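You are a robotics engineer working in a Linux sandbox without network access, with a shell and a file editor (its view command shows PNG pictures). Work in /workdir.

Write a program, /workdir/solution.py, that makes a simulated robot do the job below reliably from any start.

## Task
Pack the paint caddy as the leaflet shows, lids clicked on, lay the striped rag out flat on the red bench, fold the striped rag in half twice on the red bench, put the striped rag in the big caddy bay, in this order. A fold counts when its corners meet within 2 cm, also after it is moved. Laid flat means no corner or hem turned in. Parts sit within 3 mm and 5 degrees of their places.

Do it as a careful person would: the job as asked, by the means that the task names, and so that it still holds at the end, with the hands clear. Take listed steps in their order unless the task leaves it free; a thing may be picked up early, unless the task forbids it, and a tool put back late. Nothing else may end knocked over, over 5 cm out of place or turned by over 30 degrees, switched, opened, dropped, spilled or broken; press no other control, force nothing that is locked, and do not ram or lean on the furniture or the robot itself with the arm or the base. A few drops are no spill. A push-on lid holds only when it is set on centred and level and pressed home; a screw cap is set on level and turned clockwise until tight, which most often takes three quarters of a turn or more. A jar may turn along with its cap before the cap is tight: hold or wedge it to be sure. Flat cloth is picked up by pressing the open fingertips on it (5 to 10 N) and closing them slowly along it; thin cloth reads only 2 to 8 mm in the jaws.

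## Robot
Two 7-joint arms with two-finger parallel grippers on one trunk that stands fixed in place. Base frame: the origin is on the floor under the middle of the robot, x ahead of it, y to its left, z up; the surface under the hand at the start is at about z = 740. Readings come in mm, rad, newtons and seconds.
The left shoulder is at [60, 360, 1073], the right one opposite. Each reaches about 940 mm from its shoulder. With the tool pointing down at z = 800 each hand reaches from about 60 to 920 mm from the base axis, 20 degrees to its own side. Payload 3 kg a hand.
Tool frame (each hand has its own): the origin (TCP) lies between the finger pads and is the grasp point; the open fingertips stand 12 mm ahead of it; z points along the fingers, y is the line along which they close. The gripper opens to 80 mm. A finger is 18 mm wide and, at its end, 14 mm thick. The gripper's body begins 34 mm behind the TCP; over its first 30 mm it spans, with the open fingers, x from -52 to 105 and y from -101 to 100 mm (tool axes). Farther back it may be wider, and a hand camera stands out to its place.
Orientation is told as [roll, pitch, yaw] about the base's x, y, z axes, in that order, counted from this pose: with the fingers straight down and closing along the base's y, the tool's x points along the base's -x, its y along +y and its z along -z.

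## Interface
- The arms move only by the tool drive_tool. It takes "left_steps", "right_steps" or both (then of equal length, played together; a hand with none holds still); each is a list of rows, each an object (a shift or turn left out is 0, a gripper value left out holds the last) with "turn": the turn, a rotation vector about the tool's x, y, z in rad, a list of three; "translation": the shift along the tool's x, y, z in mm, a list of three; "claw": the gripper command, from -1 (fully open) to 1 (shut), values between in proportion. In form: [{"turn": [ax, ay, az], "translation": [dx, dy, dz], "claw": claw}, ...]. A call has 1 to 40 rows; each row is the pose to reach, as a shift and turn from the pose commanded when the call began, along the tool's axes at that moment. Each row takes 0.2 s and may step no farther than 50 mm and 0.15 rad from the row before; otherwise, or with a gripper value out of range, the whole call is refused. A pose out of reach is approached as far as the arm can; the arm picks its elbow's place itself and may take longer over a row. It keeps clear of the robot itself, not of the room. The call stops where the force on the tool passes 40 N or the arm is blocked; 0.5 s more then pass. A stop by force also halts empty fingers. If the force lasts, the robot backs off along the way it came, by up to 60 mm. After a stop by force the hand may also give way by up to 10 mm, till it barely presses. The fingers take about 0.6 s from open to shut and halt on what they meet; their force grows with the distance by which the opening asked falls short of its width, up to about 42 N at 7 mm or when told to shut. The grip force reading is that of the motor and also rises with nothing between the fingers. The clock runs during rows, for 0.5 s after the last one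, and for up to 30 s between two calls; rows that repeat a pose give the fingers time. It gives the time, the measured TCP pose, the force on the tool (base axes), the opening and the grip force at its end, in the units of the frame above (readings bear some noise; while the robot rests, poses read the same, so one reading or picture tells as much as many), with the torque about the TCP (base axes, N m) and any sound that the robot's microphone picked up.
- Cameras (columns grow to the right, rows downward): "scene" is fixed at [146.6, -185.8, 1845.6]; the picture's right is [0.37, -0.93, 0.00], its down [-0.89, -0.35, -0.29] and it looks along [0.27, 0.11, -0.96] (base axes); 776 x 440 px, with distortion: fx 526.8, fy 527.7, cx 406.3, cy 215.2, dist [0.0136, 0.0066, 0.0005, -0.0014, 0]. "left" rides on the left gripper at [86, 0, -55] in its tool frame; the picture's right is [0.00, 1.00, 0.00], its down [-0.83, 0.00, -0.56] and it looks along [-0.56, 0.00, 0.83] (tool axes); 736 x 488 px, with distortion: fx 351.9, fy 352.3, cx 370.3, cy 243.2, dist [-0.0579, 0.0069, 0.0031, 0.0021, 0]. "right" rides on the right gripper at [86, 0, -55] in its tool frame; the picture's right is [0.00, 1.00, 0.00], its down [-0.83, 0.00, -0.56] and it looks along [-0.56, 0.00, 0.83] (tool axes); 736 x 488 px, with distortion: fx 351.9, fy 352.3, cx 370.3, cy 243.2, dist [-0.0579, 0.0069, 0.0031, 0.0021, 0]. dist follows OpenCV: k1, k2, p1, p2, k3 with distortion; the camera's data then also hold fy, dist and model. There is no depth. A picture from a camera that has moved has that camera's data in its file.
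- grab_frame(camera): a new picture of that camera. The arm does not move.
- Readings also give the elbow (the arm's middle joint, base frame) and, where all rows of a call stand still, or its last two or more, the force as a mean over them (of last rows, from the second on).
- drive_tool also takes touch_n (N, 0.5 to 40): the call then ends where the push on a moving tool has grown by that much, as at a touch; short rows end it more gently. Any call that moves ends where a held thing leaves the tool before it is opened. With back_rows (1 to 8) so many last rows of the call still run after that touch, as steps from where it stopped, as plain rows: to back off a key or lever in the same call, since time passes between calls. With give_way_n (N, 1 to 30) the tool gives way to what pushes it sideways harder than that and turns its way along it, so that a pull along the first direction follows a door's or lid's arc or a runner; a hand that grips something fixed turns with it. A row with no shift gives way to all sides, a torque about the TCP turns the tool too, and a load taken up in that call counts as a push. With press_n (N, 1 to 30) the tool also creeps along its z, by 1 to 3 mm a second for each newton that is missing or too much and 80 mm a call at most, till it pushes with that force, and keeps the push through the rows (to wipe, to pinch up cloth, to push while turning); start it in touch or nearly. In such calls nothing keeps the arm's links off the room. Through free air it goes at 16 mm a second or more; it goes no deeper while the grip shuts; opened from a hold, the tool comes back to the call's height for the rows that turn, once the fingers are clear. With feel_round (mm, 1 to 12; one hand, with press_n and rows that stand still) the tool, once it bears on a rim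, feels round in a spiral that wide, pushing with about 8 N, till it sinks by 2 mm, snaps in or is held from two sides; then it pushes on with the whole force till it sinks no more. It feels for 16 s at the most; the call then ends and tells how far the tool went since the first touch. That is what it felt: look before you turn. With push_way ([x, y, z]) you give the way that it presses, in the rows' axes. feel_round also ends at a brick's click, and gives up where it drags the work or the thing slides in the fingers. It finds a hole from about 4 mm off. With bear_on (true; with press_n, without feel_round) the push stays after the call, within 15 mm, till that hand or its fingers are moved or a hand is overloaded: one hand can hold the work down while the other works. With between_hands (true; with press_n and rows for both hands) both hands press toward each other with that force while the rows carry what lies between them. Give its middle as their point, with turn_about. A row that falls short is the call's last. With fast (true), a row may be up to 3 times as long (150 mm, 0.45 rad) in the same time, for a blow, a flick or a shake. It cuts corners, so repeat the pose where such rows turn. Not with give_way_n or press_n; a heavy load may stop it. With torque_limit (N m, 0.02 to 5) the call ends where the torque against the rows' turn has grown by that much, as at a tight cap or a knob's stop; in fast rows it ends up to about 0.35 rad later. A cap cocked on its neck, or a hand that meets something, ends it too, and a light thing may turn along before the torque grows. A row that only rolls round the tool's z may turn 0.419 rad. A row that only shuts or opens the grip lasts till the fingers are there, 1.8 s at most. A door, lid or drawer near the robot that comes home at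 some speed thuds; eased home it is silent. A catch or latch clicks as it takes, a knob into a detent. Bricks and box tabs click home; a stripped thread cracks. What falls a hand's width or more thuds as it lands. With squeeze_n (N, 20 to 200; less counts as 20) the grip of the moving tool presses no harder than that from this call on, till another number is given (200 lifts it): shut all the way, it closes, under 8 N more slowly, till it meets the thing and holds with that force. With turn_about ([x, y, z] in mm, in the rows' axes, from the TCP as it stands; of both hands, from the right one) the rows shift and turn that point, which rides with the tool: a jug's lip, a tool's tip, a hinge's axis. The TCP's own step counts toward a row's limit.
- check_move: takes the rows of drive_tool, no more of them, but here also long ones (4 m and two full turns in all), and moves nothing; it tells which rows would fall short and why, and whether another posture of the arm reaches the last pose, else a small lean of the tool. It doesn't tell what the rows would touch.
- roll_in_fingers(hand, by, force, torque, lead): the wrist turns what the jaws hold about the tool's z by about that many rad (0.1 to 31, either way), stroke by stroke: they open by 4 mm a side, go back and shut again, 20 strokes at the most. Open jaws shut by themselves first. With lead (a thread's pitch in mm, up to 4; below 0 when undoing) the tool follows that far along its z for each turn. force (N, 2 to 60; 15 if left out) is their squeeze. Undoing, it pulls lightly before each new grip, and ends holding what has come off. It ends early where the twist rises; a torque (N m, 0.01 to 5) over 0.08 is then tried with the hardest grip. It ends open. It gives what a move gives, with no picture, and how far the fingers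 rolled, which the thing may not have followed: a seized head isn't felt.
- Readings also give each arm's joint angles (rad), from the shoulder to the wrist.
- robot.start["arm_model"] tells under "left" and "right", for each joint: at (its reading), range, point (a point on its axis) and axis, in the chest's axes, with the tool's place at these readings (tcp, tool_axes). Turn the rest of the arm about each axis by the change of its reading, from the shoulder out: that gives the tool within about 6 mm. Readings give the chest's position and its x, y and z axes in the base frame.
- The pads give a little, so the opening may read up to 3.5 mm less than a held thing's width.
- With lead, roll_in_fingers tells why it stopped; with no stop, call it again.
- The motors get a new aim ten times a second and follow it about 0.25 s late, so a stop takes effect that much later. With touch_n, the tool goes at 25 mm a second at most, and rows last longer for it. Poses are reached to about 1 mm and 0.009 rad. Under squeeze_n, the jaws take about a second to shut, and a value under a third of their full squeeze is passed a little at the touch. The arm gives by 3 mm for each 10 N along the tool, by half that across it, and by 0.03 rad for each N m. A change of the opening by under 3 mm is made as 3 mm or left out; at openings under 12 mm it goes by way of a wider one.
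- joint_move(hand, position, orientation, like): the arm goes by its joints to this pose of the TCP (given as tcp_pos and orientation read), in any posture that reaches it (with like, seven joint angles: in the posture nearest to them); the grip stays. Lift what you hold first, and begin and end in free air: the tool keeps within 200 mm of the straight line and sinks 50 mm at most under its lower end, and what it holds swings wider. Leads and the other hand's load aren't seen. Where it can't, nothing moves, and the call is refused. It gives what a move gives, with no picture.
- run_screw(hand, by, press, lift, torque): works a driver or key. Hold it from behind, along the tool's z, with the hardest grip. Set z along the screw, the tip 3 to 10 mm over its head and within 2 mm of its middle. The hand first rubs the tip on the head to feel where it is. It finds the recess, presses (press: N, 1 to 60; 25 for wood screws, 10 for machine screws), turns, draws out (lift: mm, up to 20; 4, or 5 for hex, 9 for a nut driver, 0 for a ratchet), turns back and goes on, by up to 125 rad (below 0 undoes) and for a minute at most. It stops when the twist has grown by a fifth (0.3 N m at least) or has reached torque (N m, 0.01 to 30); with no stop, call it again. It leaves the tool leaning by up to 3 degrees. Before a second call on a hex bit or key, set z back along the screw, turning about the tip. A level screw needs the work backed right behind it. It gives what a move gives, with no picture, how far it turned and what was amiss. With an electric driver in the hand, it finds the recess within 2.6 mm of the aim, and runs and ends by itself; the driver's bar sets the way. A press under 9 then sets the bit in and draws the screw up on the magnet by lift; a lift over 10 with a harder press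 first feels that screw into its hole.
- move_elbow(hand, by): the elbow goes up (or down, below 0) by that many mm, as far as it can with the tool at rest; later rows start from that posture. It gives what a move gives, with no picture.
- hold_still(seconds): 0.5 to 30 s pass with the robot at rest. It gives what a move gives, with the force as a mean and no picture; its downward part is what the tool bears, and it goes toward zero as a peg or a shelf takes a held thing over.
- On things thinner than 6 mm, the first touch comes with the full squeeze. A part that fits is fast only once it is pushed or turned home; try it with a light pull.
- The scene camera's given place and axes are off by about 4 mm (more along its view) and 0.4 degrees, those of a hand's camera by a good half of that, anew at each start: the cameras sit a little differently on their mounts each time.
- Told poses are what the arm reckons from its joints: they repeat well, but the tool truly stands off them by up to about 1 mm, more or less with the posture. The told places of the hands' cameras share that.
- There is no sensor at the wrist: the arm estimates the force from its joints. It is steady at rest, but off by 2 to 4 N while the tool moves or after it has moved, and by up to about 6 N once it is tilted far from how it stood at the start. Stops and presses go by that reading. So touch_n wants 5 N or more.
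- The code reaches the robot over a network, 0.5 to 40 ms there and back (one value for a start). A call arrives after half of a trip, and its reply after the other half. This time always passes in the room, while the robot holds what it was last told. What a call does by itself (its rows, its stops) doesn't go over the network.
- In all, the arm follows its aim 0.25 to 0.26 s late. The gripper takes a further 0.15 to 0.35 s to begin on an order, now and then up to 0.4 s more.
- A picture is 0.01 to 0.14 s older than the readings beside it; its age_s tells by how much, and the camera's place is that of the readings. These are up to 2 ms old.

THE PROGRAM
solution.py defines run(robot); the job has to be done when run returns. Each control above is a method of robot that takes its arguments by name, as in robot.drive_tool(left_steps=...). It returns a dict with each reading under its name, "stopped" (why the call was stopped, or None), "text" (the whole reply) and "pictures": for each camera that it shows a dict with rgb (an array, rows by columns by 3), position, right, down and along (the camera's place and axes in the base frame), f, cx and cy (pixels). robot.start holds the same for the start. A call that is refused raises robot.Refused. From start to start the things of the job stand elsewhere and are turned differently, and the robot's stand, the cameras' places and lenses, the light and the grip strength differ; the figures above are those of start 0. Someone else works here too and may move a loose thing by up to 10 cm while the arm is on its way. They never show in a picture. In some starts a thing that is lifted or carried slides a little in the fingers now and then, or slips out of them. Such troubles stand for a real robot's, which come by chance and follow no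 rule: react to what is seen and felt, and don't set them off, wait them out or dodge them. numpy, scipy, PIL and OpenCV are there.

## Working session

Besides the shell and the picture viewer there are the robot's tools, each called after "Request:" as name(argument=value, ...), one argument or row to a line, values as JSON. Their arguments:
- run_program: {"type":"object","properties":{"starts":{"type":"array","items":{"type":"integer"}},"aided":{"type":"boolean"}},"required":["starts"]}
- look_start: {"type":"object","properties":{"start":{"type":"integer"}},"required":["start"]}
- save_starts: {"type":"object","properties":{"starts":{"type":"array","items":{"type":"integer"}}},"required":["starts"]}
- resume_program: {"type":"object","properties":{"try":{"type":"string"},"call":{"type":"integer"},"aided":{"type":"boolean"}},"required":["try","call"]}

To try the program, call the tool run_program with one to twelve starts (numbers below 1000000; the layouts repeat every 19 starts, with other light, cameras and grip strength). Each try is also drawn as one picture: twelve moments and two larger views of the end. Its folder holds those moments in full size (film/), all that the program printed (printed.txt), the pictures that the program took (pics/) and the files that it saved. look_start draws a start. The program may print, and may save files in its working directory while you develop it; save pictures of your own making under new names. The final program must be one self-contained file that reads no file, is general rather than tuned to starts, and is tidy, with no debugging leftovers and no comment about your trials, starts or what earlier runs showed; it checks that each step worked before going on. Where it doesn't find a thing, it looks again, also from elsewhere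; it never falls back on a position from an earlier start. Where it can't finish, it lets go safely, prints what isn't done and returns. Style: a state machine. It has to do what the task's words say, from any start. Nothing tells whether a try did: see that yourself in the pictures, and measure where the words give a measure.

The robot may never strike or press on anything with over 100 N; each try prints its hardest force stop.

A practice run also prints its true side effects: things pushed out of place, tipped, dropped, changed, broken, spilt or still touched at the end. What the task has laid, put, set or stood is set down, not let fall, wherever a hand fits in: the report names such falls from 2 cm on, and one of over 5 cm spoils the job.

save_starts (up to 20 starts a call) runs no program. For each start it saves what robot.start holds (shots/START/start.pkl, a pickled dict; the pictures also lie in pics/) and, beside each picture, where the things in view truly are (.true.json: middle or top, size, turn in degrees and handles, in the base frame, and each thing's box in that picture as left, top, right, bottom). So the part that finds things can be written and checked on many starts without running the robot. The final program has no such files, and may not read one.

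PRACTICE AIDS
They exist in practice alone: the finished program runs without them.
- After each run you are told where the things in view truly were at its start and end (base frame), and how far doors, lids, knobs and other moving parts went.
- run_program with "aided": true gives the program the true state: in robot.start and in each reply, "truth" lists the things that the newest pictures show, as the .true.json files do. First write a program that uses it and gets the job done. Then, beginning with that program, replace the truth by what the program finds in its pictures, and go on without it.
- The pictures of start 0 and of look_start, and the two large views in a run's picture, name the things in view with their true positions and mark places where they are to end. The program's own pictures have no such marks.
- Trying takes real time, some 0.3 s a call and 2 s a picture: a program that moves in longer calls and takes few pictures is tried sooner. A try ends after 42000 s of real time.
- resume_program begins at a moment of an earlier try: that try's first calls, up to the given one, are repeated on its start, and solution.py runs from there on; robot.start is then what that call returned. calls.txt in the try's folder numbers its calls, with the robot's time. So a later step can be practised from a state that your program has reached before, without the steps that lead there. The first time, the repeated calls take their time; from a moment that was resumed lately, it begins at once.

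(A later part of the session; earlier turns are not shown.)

```bash
cd /workdir && cat parts/30_cell.py; cat dev/e6.py dev/x7.py dev/build.sh dev/spy.py dev/tail.py dev/ed.py
```

```text
# ---------------------------------------------------------------- the workplace

class State(enum.Enum):
    SURVEY = enum.auto()
    CHOOSE = enum.auto()
    SEARCH = enum.auto()
    NUDGE = enum.auto()
    PICK = enum.auto()
    SET_DOWN = enum.auto()
    SEAT_POT = enum.auto()
    FIT_LID = enum.auto()
    LAY_BRUSH = enum.auto()
    TRIM_BRUSH = enum.auto()
    CHECK_CADDY = enum.auto()
    READ_RAG = enum.auto()
    HANG_RAG = enum.auto()
    SPAN_RAG = enum.auto()
    SPREAD_RAG = enum.auto()
    SMOOTH_RAG = enum.auto()
    FOLD_ONCE = enum.auto()
    FOLD_TWICE = enum.auto()
    TURN_RAG = enum.auto()
    STOW_RAG = enum.auto()
    CENTRE_RAG = enum.auto()
    CHECK_BAY = enum.auto()
    RECOVER = enum.auto()
    GIVE_UP = enum.auto()
    DONE = enum.auto()


BENCH_HALF = np.array([350.0, 625.0])
BARE = (BENCH, RED)
NOT_BARE = votes(set(range(HIDDEN)) - set(BARE))
BENCH_PATTERN = [(border(*(BENCH_HALF + gap), 30), votes(BARE) if gap < 0 else NOT_BARE, 1.0) for gap in (-14, -4, 4, 14)]
# The leaflet's frame: the origin is the middle of its lower edge, and it leans back along x.
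PAPER = votes((WHITE, WOOD))
LEAFLET_PATTERN = [(patch(4, 16, -204, 204, 2, 24), PAPER, 3.0), (patch(60, 180, -200, 200, 3, 10), PAPER, 2.0),
                   (patch(-14, -5, -204, 204, 2, 24), votes(BARE), 3.0),
                   (patch(4, 60, -218, 218, 5, 2), votes(BARE), 1.5)]
LEAFLET_SLOPE, LEAFLET_TOP = 1.9, BENCH_Z + 265
LEAFLET_POINTS = np.array([(x, y, min(BENCH_Z + 10 + LEAFLET_SLOPE * x, LEAFLET_TOP))
                           for x, y in patch(0, 195, -210, 210, 14, 22)])
CADDY_POINTS = np.array([at(xy, CADDY_TOP) for xy in np.vstack(
    [border(139, 164, 36), patch(-139, 139, -112, -26, 28, 7)])])
OVERVIEWS = [{"left": ((590, 150, 1190), (0, 0.75, 0)), "right": ((600, -380, 1190), (0, 0.8, 0))},
             {"left": ((570, 360, 1180), (0, 0.4, 0)), "right": ((510, -220, 1180), (0, 0.4, 0))},
             {"left": ((680, 450, 1130), (-0.3, 0.55, 0)), "right": ((460, -80, 1150), (0.3, 0.6, 0))}]
PARKING = {"left": (np.array([400.0, 680.0, 1000.0]), attitude(0.5)),
           "right": (np.array([560.0, -400.0, 1070.0]), attitude(0.0, 0.35, 0.45))}


class Workplace:
    """The robot, and what it has found out about the bench and the things on it."""

    def __init__(self, robot):
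        self.robot = robot
        self.arms = Arms(robot)
        self.mounts, self.gains, self.doubts = {}, {}, 0
        self.bench = self.caddy = self.leaflet = None
        self.things = {}
        self.packed = set()
        self.busy = []
        self.grid = Grid((620, 0), 760, 4.0)
        self.bare = np.zeros(self.grid.xy.shape[:2], bool)
        self.clutter = np.zeros((0, 3))

    def look(self, hand):
        picture = self.robot.grab_frame(camera=hand)["pictures"][hand]
        if hand not in self.gains:
            self.gains[hand] = white_balance(picture["rgb"])
        return View(picture, self.arms.width(hand), self.mounts.get(hand, np.zeros(6)), self.gains[hand])

    def look_at(self, hand, target, distance, axes):
        """Point the hand's camera at a place from this distance and take a picture."""
        place = target - axes @ (CAMERA_PLACE + distance * CAMERA_AXES[2])
        outward = unit(at(place - SHOULDER[hand], 0))
        for _ in range(60):
            span = stretch(hand, place, axes)
            if WRIST_NEAR + 15 < span < WRIST_FAR - 10 and clearance(place, axes, JAW, self.obstacles()) > 25:
                break
            place = place + (8 * outward if span <= WRIST_NEAR + 15 else 3 * UP - 8 * outward)
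        self.go(hand, place, axes, opening=JAW)
        return self.look(hand)

    def overview(self, number):
        """A picture from each hand, high above the bench; each number gives other points of view."""
        rounds, index = divmod(number, len(OVERVIEWS))
        aside = 25.0 * min(rounds, 1) * heading(2.4 * rounds)
        self.arms.travel({hand: self.way(hand, place + at(aside, 0), attitude(*turn))
                          for hand, (place, turn) in OVERVIEWS[index].items()}, opening=JAW)
        return [self.look(hand) for hand in HANDS]

    def goal(self, name):
        """A pot, a lid or the brush where the leaflet shows it."""
        kind, paint = name
        spot, z = {"pot": (HOLES.get(paint), CADDY_FLOOR + 31), "lid": (HOLES.get(paint), CADDY_FLOOR + 60),
                   "brush": (SLOT_MIDDLE, SLOT_FLOOR + BRUSH_THICK / 2)}[kind]
        return Thing(kind, paint, at(placed(self.caddy, spot), z), turned(UP * self.caddy[2]))

    def ground(self, xy):
        """Height of what a thing at this place stands on."""
        local = within(self.caddy, xy[:2])
        if (abs(local) > CADDY_HALF).any():
            return BENCH_Z
        return CADDY_FLOOR if (abs(local - BAY_MIDDLE) < BAY_HALF).all() else CADDY_TOP

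    def on_bench(self, points, margin):
        return (abs(within(self.bench, points)[..., :2]) < BENCH_HALF - margin).all(axis=-1)

    def beside_caddy(self, points):
        """Distance of points from the caddy's sides."""
        return np.linalg.norm(np.maximum(abs(within(self.caddy, points)[..., :2]) - CADDY_HALF, 0), axis=-1)

    def beside_leaflet(self, points):
        local = within(self.leaflet, points)[..., :2] - (100, 0)
        return np.linalg.norm(np.maximum(abs(local) - (100, 210), 0), axis=-1)

    def room(self, points):
        """Distance of points from the bench's edges, the caddy and the leaflet."""
        inside = (BENCH_HALF - abs(within(self.bench, points)[..., :2])).min(axis=-1)
        return np.min([inside, self.beside_caddy(points), self.beside_leaflet(points)], axis=0)

    def above_furniture(self, points):
        """How well points in space keep clear of the caddy and the leaflet."""
        height = points[..., 2]
        before = (height - BENCH_Z - 10) / LEAFLET_SLOPE - within(self.leaflet, points)[..., 0]
        leaflet = np.max([self.beside_leaflet(points), before, height - LEAFLET_TOP], axis=0) - 11
        return np.minimum(leaflet, np.maximum(self.beside_caddy(points), 2 * (height - CADDY_TOP)))

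    def obstacles(self, without=None):
        parts = [self.clutter, np.array([[0.0, 0.0, 0.0]])]
        parts += [thing.outline() for name, thing in self.things.items() if name != without]
        parts += [self.goal(name).outline() for name in self.packed if name != without]
        parts += [placed(pose, points) for pose, points in ((self.caddy, CADDY_POINTS), (self.leaflet, LEAFLET_POINTS))
                  if pose is not None]
        return np.vstack(parts)

    def lifted(self, place, axes, opening):
        """The lowest place above this one at which the hand is clear of everything."""
        points = self.obstacles()
        while clearance(place, axes, opening, points) < 6:
            place = place + 2 * UP
        return place

    def way(self, hand, place, axes, load=None):
        """The lowest route on which the hand and its load pass over everything."""
        points = self.obstacles(load.name if load else None)
        start = self.arms.aim[hand][0]
        floor = BENCH_Z + 60 if norm((place - start)[:2]) > 15 else BENCH_Z
        for height in np.arange(max(min(start[2], place[2]), floor), BENCH_Z + 330, 10).tolist() + [BENCH_Z + 330]:
            route = self.arms.route(hand, place, axes, height)
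            poses = [(p + share * (q - p), a @ turned(share * turn_between(a, b)))
                     for (p, a), (q, b) in zip(route, route[1:-1]) for share in (0.0, 0.25, 0.5, 0.75, 1.0)]
            if all(self._passes(*pose, points, load) for pose in poses):
                break
        return route

    @staticmethod
    def _passes(place, axes, points, load):
        points = points[(abs(points - place)[:, :2] < 230).all(axis=1) & (points[:, 2] > place[2] - 130)]
        if load is not None:
            shape = load.carried(place, axes).outline()
            low, high = shape.min(axis=0) - (20, 20, 16), shape.max(axis=0) + (20, 20, 1e3)
            if low[2] < BENCH_Z + 10 or ((points > low) & (points < high)).all(axis=1).any():
                return False
        return not len(points) or min(clearance(place, axes, gap, points) for gap in (0, JAW)) > 24

    def go(self, hand, place, axes, load=None, opening=None):
        """Take a hand to a pose while the other one, unless it holds the rag, gets out of its way."""
        routes = {hand: self.way(hand, place, axes, load)}
        other = OTHER[hand]
        aside, facing = PARKING[other]
        aside = aside + (0, SIDE[other] * max(420 - SIDE[other] * (aside - place)[1], 0), 0)
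        if other not in self.busy and norm(self.arms.aim[other][0] - aside) > 20:
            routes[other] = self.way(other, aside, facing)
        self.arms.travel(routes, opening={hand: opening})

    def find_furniture(self, views):
        """Find the bench, the caddy and the leaflet, and blank out the last two; true if all are known."""
        if self.bench is None:
            bench, score = match_pattern(views, BENCH_PATTERN, BENCH_Z, (650, 0), 300,
                                         np.radians(np.arange(-16, 16.1, 1)), 4.0)
            if score < 0.2:
                return False
            self.bench = bench
        caddy, score = max((find_pattern([view], CADDY_PATTERN, CADDY_TOP, self.bench, 520) for view in views[1::2]),
                           key=lambda found: found[1])
        if score < 0.45:
            return False
        self.caddy = caddy
        for view in views:
            self.hide_caddy(view)
        leaflet, score = match_pattern(views, LEAFLET_PATTERN, BENCH_Z, self.bench, 520,
                                       self.bench[2] + np.radians(np.arange(-40, 40.1, 2)), 4.0)
        if score > 0.3 and self.on_bench(placed(leaflet, (100, 0)), 60):
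            self.leaflet = leaflet
        for view in views if self.leaflet is not None else ():
            self.hide_leaflet(view)
        return self.leaflet is not None

    def hide_caddy(self, view):
        view.hide(placed(self.caddy, [at(xy, z) for xy in border(*CADDY_HALF, 6) for z in (BENCH_Z, CADDY_TOP)]))

    def hide_leaflet(self, view):
        view.hide(placed(self.leaflet, np.vstack([LEAFLET_POINTS, np.minimum(LEAFLET_POINTS, BENCH_Z)])))

    def find_caddy_from_above(self):
        """Look down into the big bay and note where the caddy is; gives the picture."""
        for distance in (330, 430):
            view = self.look_at("right", at(placed(self.caddy, BAY_MIDDLE + (50, 0)), CADDY_FLOOR), distance,
                                attitude(self.caddy[2], 0.5))
            pose, score = find_pattern([view], CADDY_PATTERN, CADDY_TOP, self.caddy, 130)
            if score > 0.3:
                self.caddy = fit_edges(view, pose, CADDY_EDGES)[0]
                return view
        raise Setback("the caddy is not to be seen")

    def calibrate_camera(self, hand):
        """Find how the hand's camera sits on its mount by looking at the caddy from several sides."""
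        target = at(placed(self.caddy, (-20, -50 if hand == "right" else 20)), CADDY_TOP)
        outward = bearing(target - SHOULDER[hand])
        stands = {"right": ((0.8, 0.35, 330), (0.0, 0.0, 240), (-0.8, 0.35, 300)),
                  "left": ((0.6, 0.0, 400), (0.0, -0.2, 330), (-0.6, 0.0, 400))}[hand]
        views = [self.look_at(hand, target, distance + 25 * self.doubts, attitude(outward + yaw, pitch))
                 for yaw, pitch, distance in stands]
        mount, caddy, agreement = max((calibrate(views, self.caddy, depth) for depth in range(-12, 13, 6)),
                                      key=lambda fit: fit[2])
        if agreement < 0.76 - 0.08 * self.doubts or norm(mount[:3]) > 22:
            self.doubts += 1
            raise Setback(f"the {hand} camera's pictures of the caddy disagree")
        self.mounts[hand] = mount
        if hand == "right":
            self.caddy = caddy

    def confirm_caddy(self, view, load=None):
        """Refine the caddy's pose in a close picture; false if it is not where it was."""
        blockers = [self.goal(name) for name in self.packed] + ([load] if load else [])
        pose, support, agreement = fit_edges(view, self.caddy, CADDY_EDGES, [b for b in blockers if b.kind in SIZES])
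        needed = (0, 21) if load and load.kind == "brush" else (8, 30)
        if (support < needed).any() or agreement < 0.55 or norm((pose - self.caddy)[:2]) > 6:
            return False
        if support[0] > 15:
            self.caddy = pose
        return True

    def map_bench(self, views):
        """Note where the bench is bare, and take whatever else lies on it for a heap of cloth."""
        cells = self.grid.level(BENCH_Z)
        seen = np.array([view.classes_at(cells) for view in views])
        usable = self.on_bench(cells, 8) & (self.beside_caddy(cells) > 6) & (self.beside_leaflet(cells) > 6)
        self.bare = np.isin(seen, BARE).any(axis=0)
        for thing in self.things.values():
            index = np.round((thing.outline()[:, 1::-1] - self.grid.origin[::-1]) / self.grid.cell).astype(np.int32)
            under = cv2.fillConvexPoly(np.zeros(self.bare.shape, np.uint8), cv2.convexHull(index), 1)
            self.bare |= ndimage.binary_dilation(under, iterations=2)
        heap = ndimage.binary_opening(usable & ~self.bare & (seen != HIDDEN).any(axis=0), iterations=4)
        blobs, count = ndimage.label(heap)
        pale = ndimage.sum_labels((seen == WHITE).any(axis=0), blobs, np.arange(count + 1)) * self.grid.cell ** 2
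        heap &= pale[blobs] > 4000
        depth = ndimage.distance_transform_edt(heap) * self.grid.cell
        self.clutter = np.dstack([self.grid.xy, BENCH_Z + np.minimum(8 + 1.6 * depth, 65)])[::2, ::2][heap[::2, ::2]]
        self.bare = usable & ~heap & (seen != HIDDEN).any(axis=0)

    def retreat(self):
        """Lift the free hands clear, and bring an arm that is stuck or cramped back to an easy posture."""
        arms = self.arms
        for hand in sorted(set(HANDS) - set(self.busy), key=lambda h: -arms.place(h)[2]):
            for outward in (0, 40):
                place = arms.aim[hand][0]
                apart = at(place - arms.aim[OTHER[hand]][0], 0)
                clear = at(place + unit(apart) * np.clip(290 - norm(apart), 0, 50), max(place[2], BENCH_Z + 170))
                with contextlib.suppress(Setback):
                    if norm(clear - place) > 1:
                        arms.move(hand, clear + outward * unit(at(place - SHOULDER[hand], 0)))
                    break
        for hand in HANDS:
            if hand not in self.busy and arms.is_cramped(hand) and arms.place(hand)[2] > BENCH_Z + 75:
                arms.unwind(hand, *PARKING[hand])

# ---- dev hooks
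_TAB = np.array([[531.0, 46.0], [640.0, 79.0], [627.0, 158.0], [654.0, 35.0], [681.0, 46.0], [681.0, 96.0], [631.0, 196.0], [688.0, 162.0], [731.0, 196.0], [631.0, 46.0], [581.0, 96.0], [581.0, 46.0], [616.0, -42.0], [669.0, 177.0], [631.0, 46.0], [731.0, 196.0], [699.0, 20.0], [679.0, 84.0], [632.0, 85.0]])
_ch = Folder.check_hold
def _check_hold(self):
    for h in self.site.busy: self.site.robot.grab_frame(camera=h)
    _ch(self)
Folder.check_hold = _check_hold
def _true(f, tag, frame=None):
    t = f.site.robot.truth.get('striped rag')
    if t:
        c = np.array(t['own_corners'], float)
        if frame is not None: c = within(frame, c)
        d = c[:, None] - c
        print('TRUE', tag, c.round().astype(int).tolist(), 'xy', round(np.linalg.norm(d[..., :2], axis=2).max()), '3d', round(np.linalg.norm(d, axis=2).max()), t['lies_open'], t['top_z'])
_ne = Folder.is_neat
def _is_neat(self):
    r = _ne(self); o = self.outline
    print('QUAD', self.folds, r, side_lengths(self.corners).round().tolist(), o.gaps(self.corners).round().tolist(), round(o.area / side_lengths(self.corners).mean(axis=1).prod(), 3))
    if r or self.folds: _true(self, self.folds)
    return r
Folder.is_neat = _is_neat
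_rs = run_states
CAP = 5200
def run_states(robot, steps, state):
    def wrap_(k, f):
        def g():
            print('==', k.name, getattr(f.__self__, 'name', ''), round(_tm.time() - robot.t0))
            if _tm.time() - robot.t0 > CAP and k.name not in ('READ_RAG', 'CHECK_BAY', 'STOW_RAG'): raise RuntimeError('cap')
            return f()
        return g
    if State.READ_RAG in steps: variant(robot)
    else: robot.layout = int(np.linalg.norm(_TAB - robot.truth['striped rag']['centre'][:2], axis=1).argmin()) if 'striped rag' in robot.truth else 0
    return _rs(robot, {k: wrap_(k, f) for k, f in steps.items()}, state)
def variant(robot): pass

def T(site, tag, frame=None, cam='scene'):
    if cam: site.robot.grab_frame(camera=cam)
    t = site.robot.truth['striped rag']; c = np.array(t['own_corners'], float)
    if frame is not None: c = within(frame, c)
    print('RAG', tag, (c - (0, 0, 740)).round().astype(int).tolist(), t['lies_open'], t['top_z'] - 740, 'w', [site.arms.width(h) for h in HANDS], '#', site.robot.n)
    return c
_fa = Folder.find_again
def _find_again(self, frame, guess, reach):
    l = _fa(self, frame, guess, reach); self.last = l
    print('RAG refound', ((l - guess) * (1, 1, 57.3)).round(1).tolist()); T(self.site, 'mid', l, None)
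    return l
Folder.find_again = _find_again
_lh = Folder.let_hem_go
def _lgo(self, way):
    fr = getattr(self, 'last', None)
    T(self.site, 'over', fr, None)
    if fr is not None: print('RAG hands', [(within(fr, self.arms.place(h)) - (0, 0, 740)).round().tolist() for h in HANDS])
    _lh(self, way)
    T(self.site, 'gone', fr, 'left'); self.site.robot.grab_frame(camera='right')
Folder.let_hem_go = _lgo
_sh = Folder.stroke_hem
def _stroke(self, *a):
    _sh(self, *a); T(self.site, 'stroked', subframe(self.last, -a[-1], 0), 'left'); self.site.robot.grab_frame(camera='right'); self.last = None
Folder.stroke_hem = _stroke
_pt = Folder.pull_taut
def _pull(self, slack):
    fr = between(self.arms.aim['right'][0], self.arms.aim['left'][0]); T(self.site, f"lifted {norm(self.arms.aim['right'][0] - self.arms.aim['left'][0]) / 2:.0f}", fr, 'left')
    r = _pt(self, slack); T(self.site, f'taut {r:.0f}', fr, 'left'); self.site.robot.grab_frame(camera='right')
    return r
Folder.pull_taut = _pull
def go_on(f, state, n):
    steps = dict(FOLD_ONCE=f.fold_over, FOLD_TWICE=f.fold_over)
    for _ in range(n):
        print('==', state.name, round(_tm.time() - f.site.robot.t0), '#', f.site.robot.n)
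        if state in (State.DONE, State.HANG_RAG): break
        state = (steps.get(state.name) or getattr(f, state.name.lower()))()
_lb = Folder.left_behind
def _left(self, source):
    r = _lb(self, source); T(self.site, f'behind {r}', source, 'right')
    return r
Folder.left_behind = _left
_pi = Folder.pinch
def _pinch(self, poses, opening, anchor=(0, 0), check=True):
    _pi(self, poses, opening, anchor, check)
    if not check:
        for h in HANDS: self.site.robot.grab_frame(camera=h)
Folder.pinch = _pinch
#!/bin/bash
cd /workdir; cat parts/*.py dev/spy.py "$@" dev/tail.py > solution.py; python3 -c "import ast;ast.parse(open('/workdir/solution.py').read())" && wc -l solution.py

import pickle as _pk, time as _tm
class Spy:
    def __init__(s, robot):
        s._r = robot; s.start = robot.start; s.Refused = robot.Refused; s.n = 0; s.log = []; s.truth = {}; s.t0=_tm.time()
        s._note(robot.start)
    def _note(s, r):
        for t in r.get('truth') or []: s.truth[t['name']] = t
    def __getattr__(s, name):
        def call(**kw):
            t = _tm.time()
            try: r = getattr(s._r, name)(**kw)
            except s.Refused as e:
                print('  REFUSED', name, e); raise
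            s.n += 1; s._note(r)
            d = {k: v for k, v in r.items() if k != 'pictures'}
            d['call'] = name; d['kw'] = kw; d['n'] = s.n
            d['cams'] = {c: {k: v for k, v in p.items() if k != 'rgb'} for c, p in (r.get('pictures') or {}).items()}
            with open('log.pkl', 'ab') as f: _pk.dump(d, f)
            if name in ('drive_tool', 'joint_move', 'hold_still', 'move_elbow'):
                hs = [h for h in ('left', 'right') if h + '_steps' in kw or kw.get('hand') == h] or ['left', 'right']
                known = ('time', 'left_', 'right_', 'chest', 'left joints', 'right joints')
                extra = [l for l in r['text'].split('\n') if not l.startswith(known)]
                o = {k: v for k, v in kw.items() if not k.endswith('_steps')}
                print(f"  #{s.n} t={r['time']} r={_tm.time()-t:.1f}", *[f"{h[0].upper()}{len(kw.get(h+'_steps',[]))} {r[h+'_tcp_pos']} o{r[h+'_orientation']} F{r[h+'_contact_force']} w{r[h+'_gripper_width']}" for h in hs], o or '', extra or '')
            elif name == 'grab_frame': print(f"  #{s.n} pic {kw['camera']}")
            else: print(f"  #{s.n} {name} {r['text'][:200]}")
            return r
        return call

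_run = run
def run(robot):
    spy = Spy(robot)
    try: _run(spy)
    except Exception:
        import traceback; print('CRASH', ' | '.join(l.strip()[:110] for l in traceback.format_exc().splitlines() if l.strip(' ~^'))[-700:])
    print('real', round(_tm.time() - spy.t0)); print(' ' * 3000)
class Ed:
    def __init__(s,f): s.f='/workdir/'+f; s.s=open(s.f).read()
    def rep(s,a,b):
        assert s.s.count(a)==1,(s.s.count(a),a)
        s.s=s.s.replace(a,b); return s
    def cut(s,a,b,new):
        i=s.s.index(a); j=s.s.index(b,i) if b else len(s.s); s.s=s.s[:i]+new+s.s[j:]; return s
    def save(s): open(s.f,'w').write(s.s)
```

```bash
cd /workdir && sed -n 286,332p parts/50_rag.py; cat dev/v_stow.py; cat dev/lib.py dev/rl.py
```

```text
            return (State.FOLD_ONCE, State.FOLD_TWICE, State.STOW_RAG)[self.folds]
        return self.begin_anew(hems)

    def begin_anew(self, hems):
        """Spread the rag by a long edge if one lies open; else hang it, if it is folded by a loose corner."""
        self.tips = sorted(self.outline.tips(), key=lambda tip: norm(tip - self.corners[3]))[:1] if self.folds else []
        self.done = self.folds = 0
        return State.SPREAD_RAG if self.spreads < 4 and self.take_edge(hems) else State.HANG_RAG

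    def is_neat(self):
        """Whether the outline is the oblong that the folds made so far should give."""
        self.corners = self.outline.corners(self.yaw if self.folds else None)
        sides, (least, most) = side_lengths(self.corners), NEAT_SIZES[self.folds]
        return ((least < sides.min(axis=1)).all() and (sides.max(axis=1) < most).all()
                and self.outline.gaps(self.corners).max() < 17 and self.outline.area > 0.97 * sides.mean(axis=1).prod())

    def part_in_bay(self):
        """Look into the big bay; gives the middle of what lies in it of the rag, if anything does."""
        site = self.site
        view = site.find_caddy_from_above()
        try:
            self.outline = rag_in_bay(site, view)
        except Setback:
            return None
        cells = self.outline.grid.xy
        inside = self.outline.mask & (abs(within(site.caddy, cells) - BAY_MIDDLE) < BAY_HALF).all(axis=-1)
        depth = ndimage.distance_transform_edt(inside) * self.outline.grid.cell
        return cells[depth > 0.9 * depth.max()].mean(axis=0) if depth.max() > 20 else None

    # -- laying it flat

    def take_edge(self, hems):
        """Pinch both ends of the first of these long edges that is in reach; false if none is.

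        What is turned under keeps its bend, and opens only when the rag is laid on its other face.
        """
        for right, left, way in hems[:2]:
            yaw, poses = between(right, left)[2], {}
            for hand, tip in (("left", left), ("right", right)):
                spot, square = tip + 20 * self.outline.inward(tip), yaw - SIDE[hand] * math.pi / 2
                poses.update(first_of(self.pinch_pose(hand, spot, square + spin) for spin in (0.0, -0.3, 0.3, -0.6)))
            if len(poses) == 2:
                self.way, self.spreads, inward = -way, self.spreads + 1, -way * heading(yaw)
                self.approach(poses, 44)
                self.pinch(tilted(poses, inward, 0.02), 44, 0.4 * inward)
                return True
        return False
from lib import *
run=sys.argv[1]; ims=[]
for s in sys.argv[2:]:
    S=states(f'/workdir/runs/{run}_start{s}')
    for st,l in S:
        if st.startswith(('STOW','CHECK_BAY')):
            t=tr(l,'striped rag'); c=np.array(t['own_corners']); 
            print(s,st[:5],l['n'],'fresh' if 'striped rag' in l['fresh'] else '     ','y',(c[:,1]-c[:,1].mean()).round(),'x',(c[:,0]-c[:,0].mean()).round(),'z',c[:,2]-740,'len',round(c[:,1].mean()-l['right_tcp_pos'][1]),'w',l['right_gripper_width'])
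            ims.append(l['png'])
mont(ims,'/workdir/view/o.png',4,0.6,True)
import sys,time,collections,functools; sys.path.insert(0,'/workdir/dev')
from rl import *; from mont import mont
for _f in sorted(glob.glob('/workdir/parts/*.py')): exec(compile(open(_f).read(),_f,'exec'))
np.set_printoptions(precision=2,suppress=True,linewidth=200)
PAL=np.array([(0,0,0),(90,90,150),(0,0,255),(120,170,200),(255,255,255),(0,128,255),(0,255,255),(255,80,0),(0,200,0),(90,90,90)],np.uint8)
@functools.cache
def gains_of(d,c):
    f=sorted(p for p in glob.glob(f'{d}/*_{c}.png') if not os.path.basename(p).startswith('000'))[0]
    return white_balance(cv2.imread(f)[:,:,::-1])
def V(l,m=np.zeros(6)):
    c=l['kw']['camera']; pic=getpic(l)
    v=View(pic,l[c+'_gripper_width'],m[c] if isinstance(m,dict) else m,gains_of(os.path.dirname(l['png']),c)); v.rgb=pic['rgb']; return v
def both(v): return [v.rgb[::-1,::-1,::-1],PAL[v.classes][::-1,::-1]]
class Fake: pass
def fake_site(l):
    r=Fake(); r.start=l; return Workplace(r)
import pickle,glob,os,sys,json,cv2,numpy as np
def readlog(d):
    L=[]
    with open(d+'/log.pkl','rb') as f:
        while True:
            try: L.append(pickle.load(f))
            except EOFError: break
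    prev={}; known={}
    for l in L[::-1]: known.update({t['name']:t for t in l.get('truth') or []})
    for l in L:
        l['fresh']=[t['name'] for t in l.get('truth') or []]
        known.update({t['name']:t for t in l.get('truth') or []}); l['truth']=list(known.values())
    for l in L:
        if 'left_tcp_pos' in l: prev={k:v for k,v in l.items() if k.startswith(('left_','right_','time'))}
        else: l.update(prev)
    pics=sorted([p for p in glob.glob(d+'/pics/*.png') if not os.path.basename(p).startswith('000')],key=lambda p:int(os.path.basename(p).split('_')[0]))
    G=[l for l in L if l['call']=='grab_frame']
    for l,p in zip(G,pics[len(pics)-len(G):] if len(pics)>=len(G) else pics): l['png']=p
    return L
def getpic(l):
    c=l['kw']['camera']; d=dict(l['cams'][c]); d['rgb']=np.ascontiguousarray(cv2.imread(l['png'])[:,:,::-1]); return d
def tagged(d):
    tags=[l[4:].strip() for l in open(d+'/printed.txt') if l.startswith('PIC')]
    return list(zip(tags,[l for l in readlog(d) if l['call']=='grab_frame']))
def tr(l,n):
    return next((t for t in l.get('truth') or [] if t['name']==n),None)
def states(d):
    """pictures with the state they were taken in"""
    import re
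    st={}; cur=''
    for line in open(d+'/printed.txt'):
        if line.startswith('=='): cur=line[3:].strip()
        m=re.match(r'\s+#(\d+) ',line)
        if m: st[int(m.group(1))]=cur
    return [(st.get(l['n'],''),l) for l in readlog(d) if l['call']=='grab_frame']
```

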